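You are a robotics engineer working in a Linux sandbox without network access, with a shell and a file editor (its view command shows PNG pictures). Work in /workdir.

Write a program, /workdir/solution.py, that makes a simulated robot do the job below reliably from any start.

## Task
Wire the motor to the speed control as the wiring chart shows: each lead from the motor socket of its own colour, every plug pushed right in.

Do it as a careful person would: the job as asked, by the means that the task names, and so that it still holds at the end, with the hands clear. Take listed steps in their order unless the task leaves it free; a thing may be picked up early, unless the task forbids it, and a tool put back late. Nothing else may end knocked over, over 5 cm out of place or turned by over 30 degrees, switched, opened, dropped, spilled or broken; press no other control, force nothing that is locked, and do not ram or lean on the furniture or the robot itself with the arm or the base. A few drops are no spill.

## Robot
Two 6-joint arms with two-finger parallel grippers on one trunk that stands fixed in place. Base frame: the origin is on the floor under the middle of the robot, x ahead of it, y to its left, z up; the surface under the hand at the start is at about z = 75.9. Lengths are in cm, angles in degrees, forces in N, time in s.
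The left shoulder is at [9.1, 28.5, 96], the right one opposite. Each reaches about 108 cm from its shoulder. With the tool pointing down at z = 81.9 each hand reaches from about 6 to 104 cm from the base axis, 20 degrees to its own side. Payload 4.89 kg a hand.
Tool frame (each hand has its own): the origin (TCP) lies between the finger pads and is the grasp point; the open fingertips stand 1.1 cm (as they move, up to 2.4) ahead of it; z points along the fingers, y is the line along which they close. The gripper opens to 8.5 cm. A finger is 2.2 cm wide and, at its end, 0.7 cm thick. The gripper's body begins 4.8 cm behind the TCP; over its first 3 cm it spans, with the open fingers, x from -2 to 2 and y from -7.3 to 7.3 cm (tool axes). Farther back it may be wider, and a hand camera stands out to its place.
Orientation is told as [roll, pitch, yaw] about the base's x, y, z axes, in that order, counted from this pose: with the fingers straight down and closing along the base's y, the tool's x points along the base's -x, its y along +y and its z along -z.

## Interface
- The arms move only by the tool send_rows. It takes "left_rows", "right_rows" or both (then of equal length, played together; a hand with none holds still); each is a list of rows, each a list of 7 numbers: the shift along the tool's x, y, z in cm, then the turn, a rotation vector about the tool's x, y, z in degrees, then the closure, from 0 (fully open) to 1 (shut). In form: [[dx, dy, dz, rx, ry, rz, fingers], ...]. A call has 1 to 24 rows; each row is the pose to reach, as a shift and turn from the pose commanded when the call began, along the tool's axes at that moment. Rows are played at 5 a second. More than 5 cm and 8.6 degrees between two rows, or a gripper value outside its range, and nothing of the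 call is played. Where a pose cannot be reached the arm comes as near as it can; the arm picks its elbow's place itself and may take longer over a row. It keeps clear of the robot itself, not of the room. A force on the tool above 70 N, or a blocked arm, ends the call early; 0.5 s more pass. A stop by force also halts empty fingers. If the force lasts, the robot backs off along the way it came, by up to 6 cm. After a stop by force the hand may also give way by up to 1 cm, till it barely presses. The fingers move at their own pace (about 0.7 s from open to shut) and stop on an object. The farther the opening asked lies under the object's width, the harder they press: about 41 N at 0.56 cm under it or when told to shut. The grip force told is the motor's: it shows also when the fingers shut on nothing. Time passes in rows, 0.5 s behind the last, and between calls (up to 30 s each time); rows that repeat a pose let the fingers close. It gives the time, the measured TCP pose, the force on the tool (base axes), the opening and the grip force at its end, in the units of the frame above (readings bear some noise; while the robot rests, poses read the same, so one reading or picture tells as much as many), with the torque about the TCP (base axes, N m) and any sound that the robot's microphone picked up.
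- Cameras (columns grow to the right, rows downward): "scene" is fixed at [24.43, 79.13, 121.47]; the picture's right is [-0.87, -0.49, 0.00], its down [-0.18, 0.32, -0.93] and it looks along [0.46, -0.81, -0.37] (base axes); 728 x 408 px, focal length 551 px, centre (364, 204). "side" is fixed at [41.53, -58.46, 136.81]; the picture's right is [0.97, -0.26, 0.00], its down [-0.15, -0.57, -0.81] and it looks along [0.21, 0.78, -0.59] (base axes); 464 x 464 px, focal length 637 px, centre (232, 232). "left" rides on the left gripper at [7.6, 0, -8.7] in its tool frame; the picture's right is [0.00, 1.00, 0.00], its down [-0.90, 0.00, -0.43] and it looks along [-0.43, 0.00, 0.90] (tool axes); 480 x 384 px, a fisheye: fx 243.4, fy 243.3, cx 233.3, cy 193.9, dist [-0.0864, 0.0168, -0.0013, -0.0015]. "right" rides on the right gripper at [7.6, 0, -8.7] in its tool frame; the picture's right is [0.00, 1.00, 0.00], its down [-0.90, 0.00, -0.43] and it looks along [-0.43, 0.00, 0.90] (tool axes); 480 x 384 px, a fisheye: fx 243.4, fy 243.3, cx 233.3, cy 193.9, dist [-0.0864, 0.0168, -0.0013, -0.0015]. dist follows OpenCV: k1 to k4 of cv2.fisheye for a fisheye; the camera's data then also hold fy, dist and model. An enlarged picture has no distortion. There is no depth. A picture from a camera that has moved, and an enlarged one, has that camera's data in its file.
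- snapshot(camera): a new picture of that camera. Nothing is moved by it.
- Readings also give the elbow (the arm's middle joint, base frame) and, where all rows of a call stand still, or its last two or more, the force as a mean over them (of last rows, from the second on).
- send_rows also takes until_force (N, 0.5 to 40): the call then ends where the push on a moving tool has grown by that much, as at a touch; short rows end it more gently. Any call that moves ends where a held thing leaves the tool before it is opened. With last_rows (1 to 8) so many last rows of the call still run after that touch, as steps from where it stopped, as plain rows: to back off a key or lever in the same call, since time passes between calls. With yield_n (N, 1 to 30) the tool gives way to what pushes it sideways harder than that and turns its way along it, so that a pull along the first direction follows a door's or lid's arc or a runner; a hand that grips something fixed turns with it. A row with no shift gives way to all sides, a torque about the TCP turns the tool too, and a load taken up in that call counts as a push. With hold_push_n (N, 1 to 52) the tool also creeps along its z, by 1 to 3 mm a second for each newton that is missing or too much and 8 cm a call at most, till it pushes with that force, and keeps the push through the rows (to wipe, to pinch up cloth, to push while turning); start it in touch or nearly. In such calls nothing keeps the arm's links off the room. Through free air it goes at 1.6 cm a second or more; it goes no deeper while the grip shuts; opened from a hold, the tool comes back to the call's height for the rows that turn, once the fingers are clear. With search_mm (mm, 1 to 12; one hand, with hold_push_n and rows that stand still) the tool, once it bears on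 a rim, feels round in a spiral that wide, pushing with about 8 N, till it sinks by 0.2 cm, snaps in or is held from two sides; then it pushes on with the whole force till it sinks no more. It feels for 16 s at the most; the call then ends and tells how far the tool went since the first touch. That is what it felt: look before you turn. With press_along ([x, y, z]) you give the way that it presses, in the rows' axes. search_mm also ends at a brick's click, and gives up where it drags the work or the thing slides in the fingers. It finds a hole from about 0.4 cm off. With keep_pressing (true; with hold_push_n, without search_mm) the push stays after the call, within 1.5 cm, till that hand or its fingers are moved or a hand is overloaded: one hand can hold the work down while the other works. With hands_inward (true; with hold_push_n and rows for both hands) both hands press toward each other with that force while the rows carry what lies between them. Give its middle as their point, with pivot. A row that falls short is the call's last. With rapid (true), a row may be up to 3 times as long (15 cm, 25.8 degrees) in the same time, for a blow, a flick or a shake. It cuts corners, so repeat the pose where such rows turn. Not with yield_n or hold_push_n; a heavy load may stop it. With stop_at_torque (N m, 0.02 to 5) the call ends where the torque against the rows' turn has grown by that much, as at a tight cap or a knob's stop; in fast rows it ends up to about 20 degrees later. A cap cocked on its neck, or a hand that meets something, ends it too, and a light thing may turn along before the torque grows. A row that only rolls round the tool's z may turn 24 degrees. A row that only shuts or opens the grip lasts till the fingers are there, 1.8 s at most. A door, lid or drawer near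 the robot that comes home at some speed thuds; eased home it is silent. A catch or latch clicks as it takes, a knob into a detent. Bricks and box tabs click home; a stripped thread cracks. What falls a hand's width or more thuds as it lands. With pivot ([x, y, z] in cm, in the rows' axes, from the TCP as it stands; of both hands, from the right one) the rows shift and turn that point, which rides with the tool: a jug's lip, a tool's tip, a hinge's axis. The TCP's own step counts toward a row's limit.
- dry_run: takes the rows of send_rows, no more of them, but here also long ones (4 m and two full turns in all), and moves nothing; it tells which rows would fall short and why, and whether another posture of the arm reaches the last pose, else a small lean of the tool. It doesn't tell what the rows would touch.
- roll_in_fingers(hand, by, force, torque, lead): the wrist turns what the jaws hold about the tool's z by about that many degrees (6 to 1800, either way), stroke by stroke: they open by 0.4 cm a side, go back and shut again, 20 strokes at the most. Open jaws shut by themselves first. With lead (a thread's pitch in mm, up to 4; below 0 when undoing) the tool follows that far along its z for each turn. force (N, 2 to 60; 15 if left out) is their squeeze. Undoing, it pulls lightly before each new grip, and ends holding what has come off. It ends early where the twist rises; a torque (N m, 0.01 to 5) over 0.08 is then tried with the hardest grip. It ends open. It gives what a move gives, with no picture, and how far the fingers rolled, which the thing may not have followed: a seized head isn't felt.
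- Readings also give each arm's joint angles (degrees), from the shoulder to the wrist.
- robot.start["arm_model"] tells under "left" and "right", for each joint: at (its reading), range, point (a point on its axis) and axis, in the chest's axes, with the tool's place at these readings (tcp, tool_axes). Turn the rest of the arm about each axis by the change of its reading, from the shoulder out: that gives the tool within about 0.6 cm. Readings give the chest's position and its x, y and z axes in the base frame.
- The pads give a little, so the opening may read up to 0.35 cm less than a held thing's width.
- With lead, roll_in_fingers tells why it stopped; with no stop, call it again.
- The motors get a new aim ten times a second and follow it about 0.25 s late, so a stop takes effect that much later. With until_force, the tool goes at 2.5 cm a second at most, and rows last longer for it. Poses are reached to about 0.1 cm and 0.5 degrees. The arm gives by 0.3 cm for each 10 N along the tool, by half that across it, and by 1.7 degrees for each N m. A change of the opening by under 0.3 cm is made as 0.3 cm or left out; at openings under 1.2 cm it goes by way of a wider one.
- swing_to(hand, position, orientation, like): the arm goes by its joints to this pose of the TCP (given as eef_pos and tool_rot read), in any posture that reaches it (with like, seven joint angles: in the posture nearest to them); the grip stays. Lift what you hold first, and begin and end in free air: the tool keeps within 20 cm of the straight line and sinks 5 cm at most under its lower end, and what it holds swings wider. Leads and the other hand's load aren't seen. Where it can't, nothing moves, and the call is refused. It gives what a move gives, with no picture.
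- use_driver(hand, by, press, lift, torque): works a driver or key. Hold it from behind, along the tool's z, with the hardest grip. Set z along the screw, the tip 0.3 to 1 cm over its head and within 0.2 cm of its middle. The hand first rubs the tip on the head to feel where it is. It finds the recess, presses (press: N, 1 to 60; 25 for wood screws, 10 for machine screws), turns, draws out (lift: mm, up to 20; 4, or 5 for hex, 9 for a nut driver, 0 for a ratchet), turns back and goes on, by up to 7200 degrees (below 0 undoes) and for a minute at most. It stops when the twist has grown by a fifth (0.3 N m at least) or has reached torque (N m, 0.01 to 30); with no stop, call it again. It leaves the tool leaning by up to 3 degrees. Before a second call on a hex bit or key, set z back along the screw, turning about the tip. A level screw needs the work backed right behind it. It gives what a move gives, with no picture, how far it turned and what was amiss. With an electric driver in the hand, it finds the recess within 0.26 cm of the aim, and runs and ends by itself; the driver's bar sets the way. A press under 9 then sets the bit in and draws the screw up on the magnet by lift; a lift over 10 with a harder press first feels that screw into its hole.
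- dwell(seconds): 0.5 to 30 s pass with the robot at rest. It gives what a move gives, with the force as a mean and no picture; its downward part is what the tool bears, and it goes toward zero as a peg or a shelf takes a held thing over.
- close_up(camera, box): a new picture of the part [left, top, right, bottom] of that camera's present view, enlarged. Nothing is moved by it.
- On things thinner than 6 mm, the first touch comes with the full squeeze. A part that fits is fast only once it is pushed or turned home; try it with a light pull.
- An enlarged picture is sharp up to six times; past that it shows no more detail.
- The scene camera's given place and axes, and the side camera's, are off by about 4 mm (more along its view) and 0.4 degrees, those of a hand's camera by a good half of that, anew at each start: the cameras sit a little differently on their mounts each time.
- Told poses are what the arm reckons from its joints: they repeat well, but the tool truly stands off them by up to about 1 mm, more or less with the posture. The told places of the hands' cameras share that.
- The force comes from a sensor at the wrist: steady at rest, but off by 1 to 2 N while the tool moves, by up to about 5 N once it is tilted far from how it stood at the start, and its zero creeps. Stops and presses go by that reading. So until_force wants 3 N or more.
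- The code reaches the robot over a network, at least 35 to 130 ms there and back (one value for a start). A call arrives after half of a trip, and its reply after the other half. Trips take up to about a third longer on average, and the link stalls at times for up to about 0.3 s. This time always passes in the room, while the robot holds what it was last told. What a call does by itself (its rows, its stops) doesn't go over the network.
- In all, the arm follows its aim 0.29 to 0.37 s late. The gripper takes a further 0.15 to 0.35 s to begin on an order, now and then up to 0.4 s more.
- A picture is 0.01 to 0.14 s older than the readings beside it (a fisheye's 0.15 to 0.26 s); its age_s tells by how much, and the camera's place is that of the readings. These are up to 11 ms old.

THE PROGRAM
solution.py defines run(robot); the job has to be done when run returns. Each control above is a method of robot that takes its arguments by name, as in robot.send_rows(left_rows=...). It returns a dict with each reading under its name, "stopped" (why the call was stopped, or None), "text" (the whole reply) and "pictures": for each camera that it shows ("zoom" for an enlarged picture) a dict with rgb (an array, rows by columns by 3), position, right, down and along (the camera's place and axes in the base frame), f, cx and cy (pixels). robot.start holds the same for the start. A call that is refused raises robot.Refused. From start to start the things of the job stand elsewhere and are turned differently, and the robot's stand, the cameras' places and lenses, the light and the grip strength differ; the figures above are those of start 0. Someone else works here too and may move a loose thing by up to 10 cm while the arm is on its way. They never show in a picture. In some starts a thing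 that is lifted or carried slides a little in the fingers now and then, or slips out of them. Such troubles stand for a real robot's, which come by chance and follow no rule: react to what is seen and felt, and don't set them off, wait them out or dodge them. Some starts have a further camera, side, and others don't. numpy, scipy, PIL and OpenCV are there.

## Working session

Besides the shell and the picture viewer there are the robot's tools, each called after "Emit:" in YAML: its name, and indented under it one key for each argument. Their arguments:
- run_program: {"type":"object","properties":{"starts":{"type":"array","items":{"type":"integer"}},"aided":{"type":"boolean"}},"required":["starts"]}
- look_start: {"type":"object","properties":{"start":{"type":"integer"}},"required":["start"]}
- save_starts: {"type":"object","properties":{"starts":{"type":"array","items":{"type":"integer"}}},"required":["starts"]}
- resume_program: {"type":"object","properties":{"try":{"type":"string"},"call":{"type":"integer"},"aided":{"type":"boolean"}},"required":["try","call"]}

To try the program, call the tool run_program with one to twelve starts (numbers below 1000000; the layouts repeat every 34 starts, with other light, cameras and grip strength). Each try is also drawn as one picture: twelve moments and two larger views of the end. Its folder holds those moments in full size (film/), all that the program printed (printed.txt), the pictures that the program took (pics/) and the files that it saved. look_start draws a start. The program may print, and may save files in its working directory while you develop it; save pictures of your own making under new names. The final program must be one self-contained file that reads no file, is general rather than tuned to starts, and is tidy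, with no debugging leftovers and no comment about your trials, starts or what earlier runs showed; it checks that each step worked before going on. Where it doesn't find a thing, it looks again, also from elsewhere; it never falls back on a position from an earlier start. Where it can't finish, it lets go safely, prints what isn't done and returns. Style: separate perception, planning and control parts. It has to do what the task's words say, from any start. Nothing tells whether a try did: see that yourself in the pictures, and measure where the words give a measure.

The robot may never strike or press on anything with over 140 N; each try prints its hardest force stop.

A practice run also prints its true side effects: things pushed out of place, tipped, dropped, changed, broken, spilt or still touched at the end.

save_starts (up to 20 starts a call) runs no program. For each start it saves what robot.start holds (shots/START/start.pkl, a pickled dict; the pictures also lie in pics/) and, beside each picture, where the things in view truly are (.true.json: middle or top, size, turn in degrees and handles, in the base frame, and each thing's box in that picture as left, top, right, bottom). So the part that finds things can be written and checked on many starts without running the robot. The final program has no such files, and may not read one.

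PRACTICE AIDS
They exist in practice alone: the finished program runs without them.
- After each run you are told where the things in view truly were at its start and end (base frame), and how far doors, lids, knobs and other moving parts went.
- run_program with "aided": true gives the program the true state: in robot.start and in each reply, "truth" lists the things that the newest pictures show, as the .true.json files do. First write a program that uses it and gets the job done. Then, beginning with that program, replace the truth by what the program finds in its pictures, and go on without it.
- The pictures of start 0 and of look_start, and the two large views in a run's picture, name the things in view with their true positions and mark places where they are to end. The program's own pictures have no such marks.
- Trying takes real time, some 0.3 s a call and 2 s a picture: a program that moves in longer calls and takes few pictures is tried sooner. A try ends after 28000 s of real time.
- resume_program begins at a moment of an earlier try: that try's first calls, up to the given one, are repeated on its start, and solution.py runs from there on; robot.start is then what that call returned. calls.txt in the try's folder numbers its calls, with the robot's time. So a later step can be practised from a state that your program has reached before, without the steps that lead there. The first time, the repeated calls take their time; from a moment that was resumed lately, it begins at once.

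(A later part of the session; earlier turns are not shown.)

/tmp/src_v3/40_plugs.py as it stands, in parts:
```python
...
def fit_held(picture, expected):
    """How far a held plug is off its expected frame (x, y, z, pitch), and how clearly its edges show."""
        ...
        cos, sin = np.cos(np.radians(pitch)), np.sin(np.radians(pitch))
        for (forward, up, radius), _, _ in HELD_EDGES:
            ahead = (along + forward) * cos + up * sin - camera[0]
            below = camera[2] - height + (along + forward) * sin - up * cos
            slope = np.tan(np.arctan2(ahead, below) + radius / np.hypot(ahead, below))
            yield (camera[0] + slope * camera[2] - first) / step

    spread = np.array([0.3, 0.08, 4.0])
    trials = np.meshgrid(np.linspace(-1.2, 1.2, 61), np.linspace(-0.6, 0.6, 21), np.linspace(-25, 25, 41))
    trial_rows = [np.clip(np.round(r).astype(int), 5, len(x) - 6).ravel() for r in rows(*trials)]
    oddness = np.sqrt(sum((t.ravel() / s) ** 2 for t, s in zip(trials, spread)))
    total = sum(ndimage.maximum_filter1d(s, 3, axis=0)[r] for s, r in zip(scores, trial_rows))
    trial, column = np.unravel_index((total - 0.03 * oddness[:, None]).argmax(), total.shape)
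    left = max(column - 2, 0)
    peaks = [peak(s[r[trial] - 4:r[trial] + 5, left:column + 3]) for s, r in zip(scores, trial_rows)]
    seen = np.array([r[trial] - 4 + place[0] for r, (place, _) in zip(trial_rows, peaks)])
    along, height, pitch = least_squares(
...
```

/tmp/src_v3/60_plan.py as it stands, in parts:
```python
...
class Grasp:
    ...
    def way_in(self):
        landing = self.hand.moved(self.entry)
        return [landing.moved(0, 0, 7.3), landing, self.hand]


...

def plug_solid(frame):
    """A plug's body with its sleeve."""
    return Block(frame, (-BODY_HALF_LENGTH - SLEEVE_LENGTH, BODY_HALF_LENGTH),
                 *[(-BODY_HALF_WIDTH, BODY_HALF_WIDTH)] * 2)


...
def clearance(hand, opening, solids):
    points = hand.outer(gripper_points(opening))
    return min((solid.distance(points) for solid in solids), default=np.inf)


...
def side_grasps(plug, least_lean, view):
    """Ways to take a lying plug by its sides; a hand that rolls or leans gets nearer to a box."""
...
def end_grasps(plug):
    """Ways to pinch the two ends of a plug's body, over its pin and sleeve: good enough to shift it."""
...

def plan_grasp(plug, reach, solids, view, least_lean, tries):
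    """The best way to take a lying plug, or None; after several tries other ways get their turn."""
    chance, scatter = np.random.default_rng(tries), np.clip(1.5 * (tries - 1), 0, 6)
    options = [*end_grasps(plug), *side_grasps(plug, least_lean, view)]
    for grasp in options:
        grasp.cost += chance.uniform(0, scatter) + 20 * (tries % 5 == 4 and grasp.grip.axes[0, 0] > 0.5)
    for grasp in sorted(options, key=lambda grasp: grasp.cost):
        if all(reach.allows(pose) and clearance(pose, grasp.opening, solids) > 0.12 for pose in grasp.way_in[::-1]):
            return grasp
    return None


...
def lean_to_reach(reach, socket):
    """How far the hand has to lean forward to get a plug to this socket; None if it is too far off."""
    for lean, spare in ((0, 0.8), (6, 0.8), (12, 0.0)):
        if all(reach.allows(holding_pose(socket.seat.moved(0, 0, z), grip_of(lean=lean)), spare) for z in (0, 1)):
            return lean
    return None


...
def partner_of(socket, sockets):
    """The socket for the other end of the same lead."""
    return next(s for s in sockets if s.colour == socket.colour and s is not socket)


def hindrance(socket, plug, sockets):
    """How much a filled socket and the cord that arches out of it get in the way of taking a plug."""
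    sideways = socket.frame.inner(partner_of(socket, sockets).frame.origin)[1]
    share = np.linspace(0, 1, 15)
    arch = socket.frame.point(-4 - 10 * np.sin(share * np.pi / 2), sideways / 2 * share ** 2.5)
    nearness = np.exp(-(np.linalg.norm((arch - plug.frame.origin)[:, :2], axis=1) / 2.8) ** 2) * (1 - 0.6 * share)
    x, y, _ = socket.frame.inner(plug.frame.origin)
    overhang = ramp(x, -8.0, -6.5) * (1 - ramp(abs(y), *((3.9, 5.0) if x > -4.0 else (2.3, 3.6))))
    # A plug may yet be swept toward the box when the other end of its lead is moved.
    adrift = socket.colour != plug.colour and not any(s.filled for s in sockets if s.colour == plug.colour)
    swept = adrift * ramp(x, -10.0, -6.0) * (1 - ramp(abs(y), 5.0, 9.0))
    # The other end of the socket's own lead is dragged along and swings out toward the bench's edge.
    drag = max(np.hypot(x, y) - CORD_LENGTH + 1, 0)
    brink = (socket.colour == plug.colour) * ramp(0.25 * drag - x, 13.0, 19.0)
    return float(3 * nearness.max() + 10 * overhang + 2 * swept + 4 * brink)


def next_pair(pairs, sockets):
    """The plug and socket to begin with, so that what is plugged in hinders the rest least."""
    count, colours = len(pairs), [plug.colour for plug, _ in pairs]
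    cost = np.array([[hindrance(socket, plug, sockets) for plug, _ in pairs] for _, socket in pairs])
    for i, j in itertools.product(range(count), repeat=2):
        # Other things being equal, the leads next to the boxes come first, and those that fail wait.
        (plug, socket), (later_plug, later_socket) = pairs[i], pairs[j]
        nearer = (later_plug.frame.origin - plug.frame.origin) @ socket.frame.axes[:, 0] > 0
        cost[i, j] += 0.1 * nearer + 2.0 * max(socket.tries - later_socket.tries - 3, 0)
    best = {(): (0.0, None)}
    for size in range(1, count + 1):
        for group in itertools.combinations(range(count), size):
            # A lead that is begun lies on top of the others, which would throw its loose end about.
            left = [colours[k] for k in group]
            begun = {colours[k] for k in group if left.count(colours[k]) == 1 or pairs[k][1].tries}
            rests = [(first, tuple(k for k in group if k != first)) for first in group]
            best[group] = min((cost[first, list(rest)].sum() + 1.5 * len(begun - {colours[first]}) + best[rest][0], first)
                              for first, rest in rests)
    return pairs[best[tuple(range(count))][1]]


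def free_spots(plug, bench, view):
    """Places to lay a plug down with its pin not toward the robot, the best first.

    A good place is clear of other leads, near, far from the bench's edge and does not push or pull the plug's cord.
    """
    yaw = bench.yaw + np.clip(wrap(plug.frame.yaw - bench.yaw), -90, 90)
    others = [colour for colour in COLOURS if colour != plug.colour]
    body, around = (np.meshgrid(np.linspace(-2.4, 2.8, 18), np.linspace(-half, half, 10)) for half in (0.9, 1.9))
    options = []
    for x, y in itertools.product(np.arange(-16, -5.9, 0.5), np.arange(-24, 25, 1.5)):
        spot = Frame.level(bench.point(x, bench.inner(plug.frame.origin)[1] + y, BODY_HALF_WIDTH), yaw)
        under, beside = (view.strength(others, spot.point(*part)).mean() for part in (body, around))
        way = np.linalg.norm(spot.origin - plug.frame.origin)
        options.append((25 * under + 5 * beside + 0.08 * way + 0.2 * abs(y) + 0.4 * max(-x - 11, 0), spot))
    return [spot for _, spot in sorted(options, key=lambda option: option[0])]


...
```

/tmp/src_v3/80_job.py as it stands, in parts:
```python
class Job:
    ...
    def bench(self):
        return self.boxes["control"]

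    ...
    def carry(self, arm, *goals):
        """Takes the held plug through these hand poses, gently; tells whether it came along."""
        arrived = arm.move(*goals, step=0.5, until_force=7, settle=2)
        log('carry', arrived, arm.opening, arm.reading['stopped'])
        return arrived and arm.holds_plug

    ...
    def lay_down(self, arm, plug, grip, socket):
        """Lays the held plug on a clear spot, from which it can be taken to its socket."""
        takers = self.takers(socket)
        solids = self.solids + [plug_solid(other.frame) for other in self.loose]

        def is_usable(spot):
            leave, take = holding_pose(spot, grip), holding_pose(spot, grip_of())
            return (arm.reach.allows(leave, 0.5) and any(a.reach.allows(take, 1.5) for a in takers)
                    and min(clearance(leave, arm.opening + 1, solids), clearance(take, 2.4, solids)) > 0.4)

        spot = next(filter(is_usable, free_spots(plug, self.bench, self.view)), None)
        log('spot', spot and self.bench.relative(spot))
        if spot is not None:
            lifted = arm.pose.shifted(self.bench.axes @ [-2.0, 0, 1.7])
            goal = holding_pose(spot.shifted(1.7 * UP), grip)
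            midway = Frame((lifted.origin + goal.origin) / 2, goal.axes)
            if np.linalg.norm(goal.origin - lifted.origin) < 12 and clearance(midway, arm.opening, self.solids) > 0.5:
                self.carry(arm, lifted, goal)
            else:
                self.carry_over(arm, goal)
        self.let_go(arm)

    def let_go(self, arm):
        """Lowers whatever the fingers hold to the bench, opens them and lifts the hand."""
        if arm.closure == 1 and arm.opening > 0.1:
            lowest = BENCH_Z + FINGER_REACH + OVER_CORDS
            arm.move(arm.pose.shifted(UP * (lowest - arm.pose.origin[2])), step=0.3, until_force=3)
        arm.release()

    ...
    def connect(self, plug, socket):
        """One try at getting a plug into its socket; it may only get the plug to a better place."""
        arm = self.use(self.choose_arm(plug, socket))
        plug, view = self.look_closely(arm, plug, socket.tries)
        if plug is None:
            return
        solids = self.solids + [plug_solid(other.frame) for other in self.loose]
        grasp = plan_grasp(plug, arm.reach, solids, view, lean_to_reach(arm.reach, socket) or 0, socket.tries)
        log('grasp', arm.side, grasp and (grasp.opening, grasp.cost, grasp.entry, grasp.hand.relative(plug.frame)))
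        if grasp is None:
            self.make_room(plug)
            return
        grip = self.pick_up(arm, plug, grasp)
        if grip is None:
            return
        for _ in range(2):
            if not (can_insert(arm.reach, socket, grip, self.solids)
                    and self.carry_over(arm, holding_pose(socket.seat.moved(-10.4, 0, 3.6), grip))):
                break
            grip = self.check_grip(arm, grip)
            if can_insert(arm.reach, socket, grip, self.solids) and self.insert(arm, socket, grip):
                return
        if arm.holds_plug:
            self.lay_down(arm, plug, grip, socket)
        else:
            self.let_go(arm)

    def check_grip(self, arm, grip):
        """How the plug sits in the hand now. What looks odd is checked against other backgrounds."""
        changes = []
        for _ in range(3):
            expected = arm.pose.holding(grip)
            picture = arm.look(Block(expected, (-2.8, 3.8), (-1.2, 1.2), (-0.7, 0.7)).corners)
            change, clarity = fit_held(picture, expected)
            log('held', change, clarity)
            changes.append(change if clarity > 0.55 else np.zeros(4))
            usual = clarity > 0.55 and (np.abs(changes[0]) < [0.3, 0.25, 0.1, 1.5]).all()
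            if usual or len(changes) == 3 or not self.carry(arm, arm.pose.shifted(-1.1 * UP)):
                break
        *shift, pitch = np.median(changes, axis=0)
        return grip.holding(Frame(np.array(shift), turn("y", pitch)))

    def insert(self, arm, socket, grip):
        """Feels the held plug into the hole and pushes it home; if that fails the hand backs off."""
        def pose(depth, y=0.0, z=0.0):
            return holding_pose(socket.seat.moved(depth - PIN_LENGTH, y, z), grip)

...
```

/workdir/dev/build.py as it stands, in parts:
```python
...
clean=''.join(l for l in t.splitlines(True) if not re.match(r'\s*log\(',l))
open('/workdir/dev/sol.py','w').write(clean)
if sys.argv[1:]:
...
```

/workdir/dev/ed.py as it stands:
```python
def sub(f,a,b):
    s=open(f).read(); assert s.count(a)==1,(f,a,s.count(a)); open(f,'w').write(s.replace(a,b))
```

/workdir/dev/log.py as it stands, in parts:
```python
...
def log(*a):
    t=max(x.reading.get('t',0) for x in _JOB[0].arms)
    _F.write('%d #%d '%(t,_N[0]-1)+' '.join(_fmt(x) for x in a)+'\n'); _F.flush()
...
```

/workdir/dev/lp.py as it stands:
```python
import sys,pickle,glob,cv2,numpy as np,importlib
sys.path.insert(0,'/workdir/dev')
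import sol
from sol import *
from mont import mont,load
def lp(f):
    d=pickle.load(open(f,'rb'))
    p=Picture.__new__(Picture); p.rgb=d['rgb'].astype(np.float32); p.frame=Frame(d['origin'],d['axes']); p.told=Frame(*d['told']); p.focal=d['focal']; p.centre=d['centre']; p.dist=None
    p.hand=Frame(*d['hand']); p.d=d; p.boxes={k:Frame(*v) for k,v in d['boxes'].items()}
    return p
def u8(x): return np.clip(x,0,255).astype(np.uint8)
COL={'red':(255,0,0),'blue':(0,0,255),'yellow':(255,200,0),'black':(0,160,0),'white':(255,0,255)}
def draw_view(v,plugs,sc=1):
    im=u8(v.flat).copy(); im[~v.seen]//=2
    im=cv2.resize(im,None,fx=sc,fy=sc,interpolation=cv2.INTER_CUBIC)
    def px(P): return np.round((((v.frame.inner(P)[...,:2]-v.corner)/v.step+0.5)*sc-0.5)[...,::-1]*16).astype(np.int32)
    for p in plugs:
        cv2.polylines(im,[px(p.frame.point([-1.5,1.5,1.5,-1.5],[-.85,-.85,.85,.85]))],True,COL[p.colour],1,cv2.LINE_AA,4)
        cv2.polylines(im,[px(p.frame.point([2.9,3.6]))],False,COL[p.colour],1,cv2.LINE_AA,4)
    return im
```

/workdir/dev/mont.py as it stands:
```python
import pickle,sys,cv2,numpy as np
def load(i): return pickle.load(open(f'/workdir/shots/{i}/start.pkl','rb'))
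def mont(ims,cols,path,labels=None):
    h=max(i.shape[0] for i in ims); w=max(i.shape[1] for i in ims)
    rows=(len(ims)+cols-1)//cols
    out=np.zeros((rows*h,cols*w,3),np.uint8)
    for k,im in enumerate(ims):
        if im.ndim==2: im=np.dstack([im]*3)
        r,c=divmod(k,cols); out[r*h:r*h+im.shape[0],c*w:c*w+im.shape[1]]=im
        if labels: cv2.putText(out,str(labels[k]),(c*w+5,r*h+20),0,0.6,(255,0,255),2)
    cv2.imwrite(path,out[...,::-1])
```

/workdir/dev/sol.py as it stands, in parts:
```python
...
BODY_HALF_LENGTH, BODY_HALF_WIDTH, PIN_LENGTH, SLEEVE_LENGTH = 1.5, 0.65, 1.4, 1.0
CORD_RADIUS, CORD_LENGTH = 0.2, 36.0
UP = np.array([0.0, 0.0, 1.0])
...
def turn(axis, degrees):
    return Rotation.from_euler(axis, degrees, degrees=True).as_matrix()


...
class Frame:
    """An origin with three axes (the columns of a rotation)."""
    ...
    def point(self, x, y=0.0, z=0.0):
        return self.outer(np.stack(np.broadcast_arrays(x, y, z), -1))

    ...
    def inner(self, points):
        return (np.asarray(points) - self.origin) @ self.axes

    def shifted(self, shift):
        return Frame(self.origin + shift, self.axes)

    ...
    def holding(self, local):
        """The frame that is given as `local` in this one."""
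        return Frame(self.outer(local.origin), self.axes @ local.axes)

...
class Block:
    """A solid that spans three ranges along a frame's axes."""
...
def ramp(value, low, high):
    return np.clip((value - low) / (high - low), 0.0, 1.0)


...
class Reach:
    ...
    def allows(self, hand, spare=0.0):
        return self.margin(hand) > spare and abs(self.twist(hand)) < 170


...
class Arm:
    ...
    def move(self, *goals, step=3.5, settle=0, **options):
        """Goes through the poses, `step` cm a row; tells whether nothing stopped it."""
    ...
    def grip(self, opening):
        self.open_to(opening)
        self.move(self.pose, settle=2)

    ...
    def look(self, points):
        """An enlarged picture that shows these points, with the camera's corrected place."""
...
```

```bash
cd /workdir; cat > /tmp/p1.py <<'EOF'
import sys; sys.path.insert(0,'/workdir/dev')
from ed import sub
P='/workdir/src/60_plan.py'; J='/workdir/src/80_job.py'; G='/workdir/src/40_plugs.py'
sub(P,'''def plug_solid(frame):
    """A plug's body with its sleeve."""
    return Block(frame, (-BODY_HALF_LENGTH - SLEEVE_LENGTH, BODY_HALF_LENGTH),
                 *[(-BODY_HALF_WIDTH, BODY_HALF_WIDTH)] * 2)
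''','''def rod(frame, back, front, radius):
    return Block(frame, (back, front), (-radius, radius), (-radius, radius))


def plug_solid(frame):
    """A plug's body with its sleeve."""
    return rod(frame, -BODY_HALF_LENGTH - SLEEVE_LENGTH, BODY_HALF_LENGTH, BODY_HALF_WIDTH)


def snags(loose, sockets):
    """Thin things that a finger had better not come down on: pins, and the stiff start of cords that are plugged in."""
    return ([rod(plug.frame, 0, BODY_HALF_LENGTH + PIN_LENGTH, CORD_RADIUS) for plug in loose]
            + [rod(socket.seat, -5.5, 0, 2 * CORD_RADIUS) for socket in sockets if socket.filled])
''')
sub(P,'''def plan_grasp(plug, reach, solids, view, least_lean, tries):
    """The best way to take a lying plug, or None; after several tries other ways get their turn."""
    chance, scatter = np.random.default_rng(tries), np.clip(1.5 * (tries - 1), 0, 6)
    options = [*end_grasps(plug), *side_grasps(plug, least_lean, view)]
    for grasp in options:
        grasp.cost += chance.uniform(0, scatter) + 20 * (tries % 5 == 4 and grasp.grip.axes[0, 0] > 0.5)
    for grasp in sorted(options, key=lambda grasp: grasp.cost):
        if all(reach.allows(pose) and clearance(pose, grasp.opening, solids) > 0.12 for pose in grasp.way_in[::-1]):
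            return grasp
    return None
''','''def plan_grasp(plug, reach, solids, thin, view, least_lean, tries):
    """The best way to take a lying plug, or None; after several tries other ways get their turn."""
    chance, scatter = np.random.default_rng(tries), np.clip(1.5 * (tries - 1), 0, 6)
    options, best = [*end_grasps(plug), *side_grasps(plug, least_lean, view)], None
    for grasp in options:
        grasp.cost += chance.uniform(0, scatter) + 20 * (tries % 5 == 4 and grasp.grip.axes[0, 0] > 0.5)
    for grasp in sorted(options, key=lambda grasp: grasp.cost):
        if best is not None and grasp.cost >= best.cost:
            break
        if all(reach.allows(pose) and clearance(pose, grasp.opening, solids) > 0.12 for pose in grasp.way_in[::-1]):
            grasp.cost += 4 * any(clearance(pose, grasp.opening, thin) < 0.1 for pose in grasp.way_in[1:])
            best = grasp if best is None or grasp.cost < best.cost else best
    return best
''')
sub(P,'''def hindrance(socket, plug, sockets):
    """How much a filled socket and the cord that arches out of it get in the way of taking a plug."""
    sideways = socket.frame.inner(partner_of(socket, sockets).frame.origin)[1]
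    share = np.linspace(0, 1, 15)
    arch = socket.frame.point(-4 - 10 * np.sin(share * np.pi / 2), sideways / 2 * share ** 2.5)
    nearness = np.exp(-(np.linalg.norm((arch - plug.frame.origin)[:, :2], axis=1) / 2.8) ** 2) * (1 - 0.6 * share)
    x, y, _ = socket.frame.inner(plug.frame.origin)
    overhang = ramp(x, -8.0, -6.5) * (1 - ramp(abs(y), *((3.9, 5.0) if x > -4.0 else (2.3, 3.6))))
    # A plug may''','''def overshadow(socket, place, sockets):
    """How much a filled socket and the cord that arches out of it keep the hand from a place on the bench."""
    sideways = socket.frame.inner(partner_of(socket, sockets).frame.origin)[1]
    share = np.linspace(0, 1, 15)
    arch = socket.frame.point(-4 - 10 * np.sin(share * np.pi / 2), sideways / 2 * share ** 2.5)
    nearness = np.exp(-(np.linalg.norm((arch - place)[:, :2], axis=1) / 2.8) ** 2) * (1 - 0.6 * share)
    x, y, _ = socket.frame.inner(place)
    overhang = ramp(x, -8.0, -6.5) * (1 - ramp(abs(y), *((3.9, 5.0) if x > -4.0 else (2.3, 3.6))))
    return 3 * nearness.max() + 10 * overhang


def hindrance(socket, plug, sockets):
    """How much harder a plug is to take if this socket is filled first."""
    x, y, _ = socket.frame.inner(plug.frame.origin)
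    # A plug may''')
sub(P,"return float(3 * nearness.max() + 10 * overhang + 2 * swept + 4 * brink)","return float(overshadow(socket, plug.frame.origin, sockets) + 2 * swept + 4 * brink)")
sub(P,'''    best = {(): (0.0, None)}
    for size in range(1, count + 1):
        for group in itertools.combinations(range(count), size):
            # A lead that is begun lies on top of the others, which would throw its loose end about.
            left = [colours[k] for k in group]
            begun = {colours[k] for k in group if left.count(colours[k]) == 1 or pairs[k][1].tries}
            rests = [(first, tuple(k for k in group if k != first)) for first in group]
            best[group] = min((cost[first, list(rest)].sum() + 1.5 * len(begun - {colours[first]}) + best[rest][0], first)
                              for first, rest in rests)
    return''','''    # A lead that is begun lies on top of the others, which may throw its loose end off the bench.
    risk = [0.4 + 1.5 * ramp(-socket.frame.inner(plug.frame.origin)[0], 9.0, 14.0) for plug, socket in pairs]
    best = {(): (0.0, None)}
    for size in range(1, count + 1):
        for group in itertools.combinations(range(count), size):
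            left = [colours[k] for k in group]
            begun = [k for k in group if left.count(colours[k]) == 1 or pairs[k][1].tries]
            options = []
            for first in group:
                rest = tuple(k for k in group if k != first)
                waiting = sum(risk[k] for k in begun if colours[k] != colours[first])
                options.append((cost[first, list(rest)].sum() + waiting + best[rest][0], first))
            best[group] = min(options)
    return''')
sub(P,"def free_spots(plug, bench, view):","def free_spots(plug, bench, view, sockets):")
sub(P,'''        options.append((25 * under + 5 * beside + 0.08 * way + 0.2 * abs(y) + 0.4 * max(-x - 11, 0), spot))''',
'''        shade = sum(overshadow(socket, spot.origin, sockets) for socket in sockets if socket.filled)
        options.append((25 * under + 5 * beside + shade + 0.08 * way + 0.2 * abs(y) + 0.4 * max(-x - 11, 0), spot))''')
sub(J,"free_spots(plug, self.bench, self.view)","free_spots(plug, self.bench, self.view, self.sockets)")
sub(J,'''        grasp = plan_grasp(plug, arm.reach, solids, view, lean_to_reach(arm.reach, socket) or 0, socket.tries)
''','''        grasp = plan_grasp(plug, arm.reach, solids, snags(self.loose, self.sockets), view,
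                           lean_to_reach(arm.reach, socket) or 0, socket.tries)
''')
sub(J,'''            arm.move(arm.pose.shifted(UP * (lowest - arm.pose.origin[2])), step=0.3, until_force=3)
''','''            if not arm.move(arm.pose.shifted(UP * (lowest - arm.pose.origin[2])), step=0.3, until_force=3):
                arm.move(arm.pose.shifted(0.15 * UP))
''')
sub(J,'''        changes = []
        for _ in range(3):
            expected = arm.pose.holding(grip)
            picture = arm.look(Block(expected, (-2.8, 3.8), (-1.2, 1.2), (-0.7, 0.7)).corners)
            change, clarity = fit_held(picture, expected)
            log('held', change, clarity)
            changes.append(change if clarity > 0.55 else np.zeros(4))
            usual = clarity > 0.55 and (np.abs(changes[0]) < [0.3, 0.25, 0.1, 1.5]).all()
            if usual or len(changes) == 3 or not self.carry(arm, arm.pose.shifted(-1.1 * UP)):
                break
        *shift, pitch = np.median(changes, axis=0)
''','''        fits = []
        for margin in (0.0, 0.9, 0.9):
            if fits and not self.carry(arm, arm.pose.shifted(-1.1 * UP)):
                break
            expected = arm.pose.holding(grip)
            picture = arm.look(Block(expected, (-2.8 - margin, 3.8 + margin), (-1.2, 1.2), (-0.7, 0.7)).corners)
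            change, clarity = fit_held(picture, expected)
            log('held', change, clarity)
            fits.append((clarity, change))
            if not margin and clarity > 0.55 and (np.abs(change) < [0.3, 0.25, 0.1, 1.5]).all():
                break
        least = max(max(clarity for clarity, _ in fits) - 0.25, 0.55)
        clear = [change for clarity, change in sorted(fits, key=lambda fit: -fit[0]) if clarity > least] or [np.zeros(4)]
        *shift, pitch = np.median(clear, axis=0) if len(clear) == 3 else clear[0]
''')
sub(G,"np.linspace(-1.2, 1.2, 61)","np.linspace(-1.6, 1.6, 81)")
EOF
python3 /tmp/p1.py && python3 dev/build.py dev/log.py && time python3 /tmp/ord.py
```

```text
1 bluM1 redM1 redC4 blaC9 bluC9 blaM9 whiM11 whiC12 yelC15 yelM15
13 blaC9 redC1 bluC4 bluM6 redM5 blaM8 whiM11 whiC11 yelC15 yelM14
22 redC1 bluM6 redM1 blaC9 blaM11 bluC8 whiC11 whiM12 yelM17 yelC16
5 bluM1 redC2 bluC1 redM2 blaM9 blaC9 whiC16 whiM12 yelC17 yelM12
11 blaC9 blaM10 bluM1 redM2 redC3 bluC9 yelC16 yelM14 whiM13 whiC12
16 bluM6 blaC9 blaM10 redM4 redC4 bluC1 whiM12 whiC12 yelC16 yelM15
19 redC1 bluM6 redM2 blaC9 bluC6 blaM9 whiM12 whiC12 yelC17 yelM15
2 bluM1 bluC3 redC4 whiC10 whiM12 redM2 blaC12 blaM10 yelC16 yelM15
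3 redM4 redC4 bluM8 blaC10 bluC6 whiM11 blaM10 whiC2 yelC16 yelM16
6 bluM1 redC4 bluC4 redM5 blaM9 blaC10 whiM13 whiC13 yelC17 yelM17
7 blaC8 bluM6 bluC11 redM2 blaM10 redC1 whiC3 whiM12 yelC16 yelM17
9 redC4 bluM6 redM4 blaC9 bluC1 blaM8 whiC16 whiM17 yelC15 yelM16
10 redC2 bluM6 redM6 blaC9 blaM11 bluC6 whiM11 whiC12 yelM16 yelC14
12 redC2 bluC6 bluM7 whiM13 whiC1 redM5 blaM10 blaC10 yelM14 yelC14
14 bluM8 redM2 blaC9 redC2 bluC6 whiC10 whiM11 blaM9 yelC15 yelM16
15 bluM6 redM2 blaC8 blaM11 redC3 bluC8 whiC12 whiM12 yelC17 yelM15
17 bluM5 redM4 redC5 blaM8 blaC9 bluC2 yelC16 yelM3 whiM15 whiC9
18 bluM3 redC4 bluC-2 redM8 whiC10 whiM11 yelM14 yelC14 blaC16 blaM16
19 redC1 bluM6 redM2 blaC9 bluC6 blaM9 whiM12 whiC12 yelC17 yelM16
20 redC2 bluM6 bluC8 blaM9 redM1 blaC4 whiC9 whiM12 yelC15 yelM16
21 redC5 bluC0 bluM6 redM2 blaM8 blaC9 yelM16 yelC13 whiM17 whiC15
23 bluM1 blaC8 redC2 redM5 bluC5 whiC10 whiM12 blaM6 yelM16 yelC15
real	0m1.989s
user	0m2.024s
sys	0m0.083s
```

```bash
cd /workdir; cat > /tmp/h.py <<'EOF'
import sys,re; sys.path.insert(0,'/workdir/dev')
from lp import *
n=0
for d in sorted(glob.glob('/workdir/runs/020_*')):
    old={int(m[0]):(np.array(m[1].split(),float),float(m[2])) for m in re.findall(r'#(\d+) held \[([^\]]*)\] (\S+)',open(d+'/log.txt').read())}
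    for k,(c,cl) in old.items():
        p=lp(d+'/%03d_check_grip.pkl'%k); g=Frame(*p.d['note']['grip'])
        c2,cl2=fit_held(p,p.hand.holding(g)); n+=1
        if np.abs((c2-c)/[.1,.1,.1,1]).max()>1: print(d[-11:],k,c,cl,c2.round(2),round(cl2,2))
print(n)
EOF
time python3 /tmp/h.py
```

```text
020_start57 33 [  0.58   0.24   0.16 -12.66] 0.37 [ 1.11  0.24  0.1  -2.18] 0.78
020_start57 35 [ 1.4   0.21  0.11 -1.25] 0.67 [1.72 0.11 0.01 2.99] 0.83
020_start57 37 [-1.08 -0.02 -0.04 -1.26] 0.46 [-1.4   0.22 -0.05  2.05] 0.55
149
real	0m6.456s
user	0m5.958s
sys	0m0.671s
```

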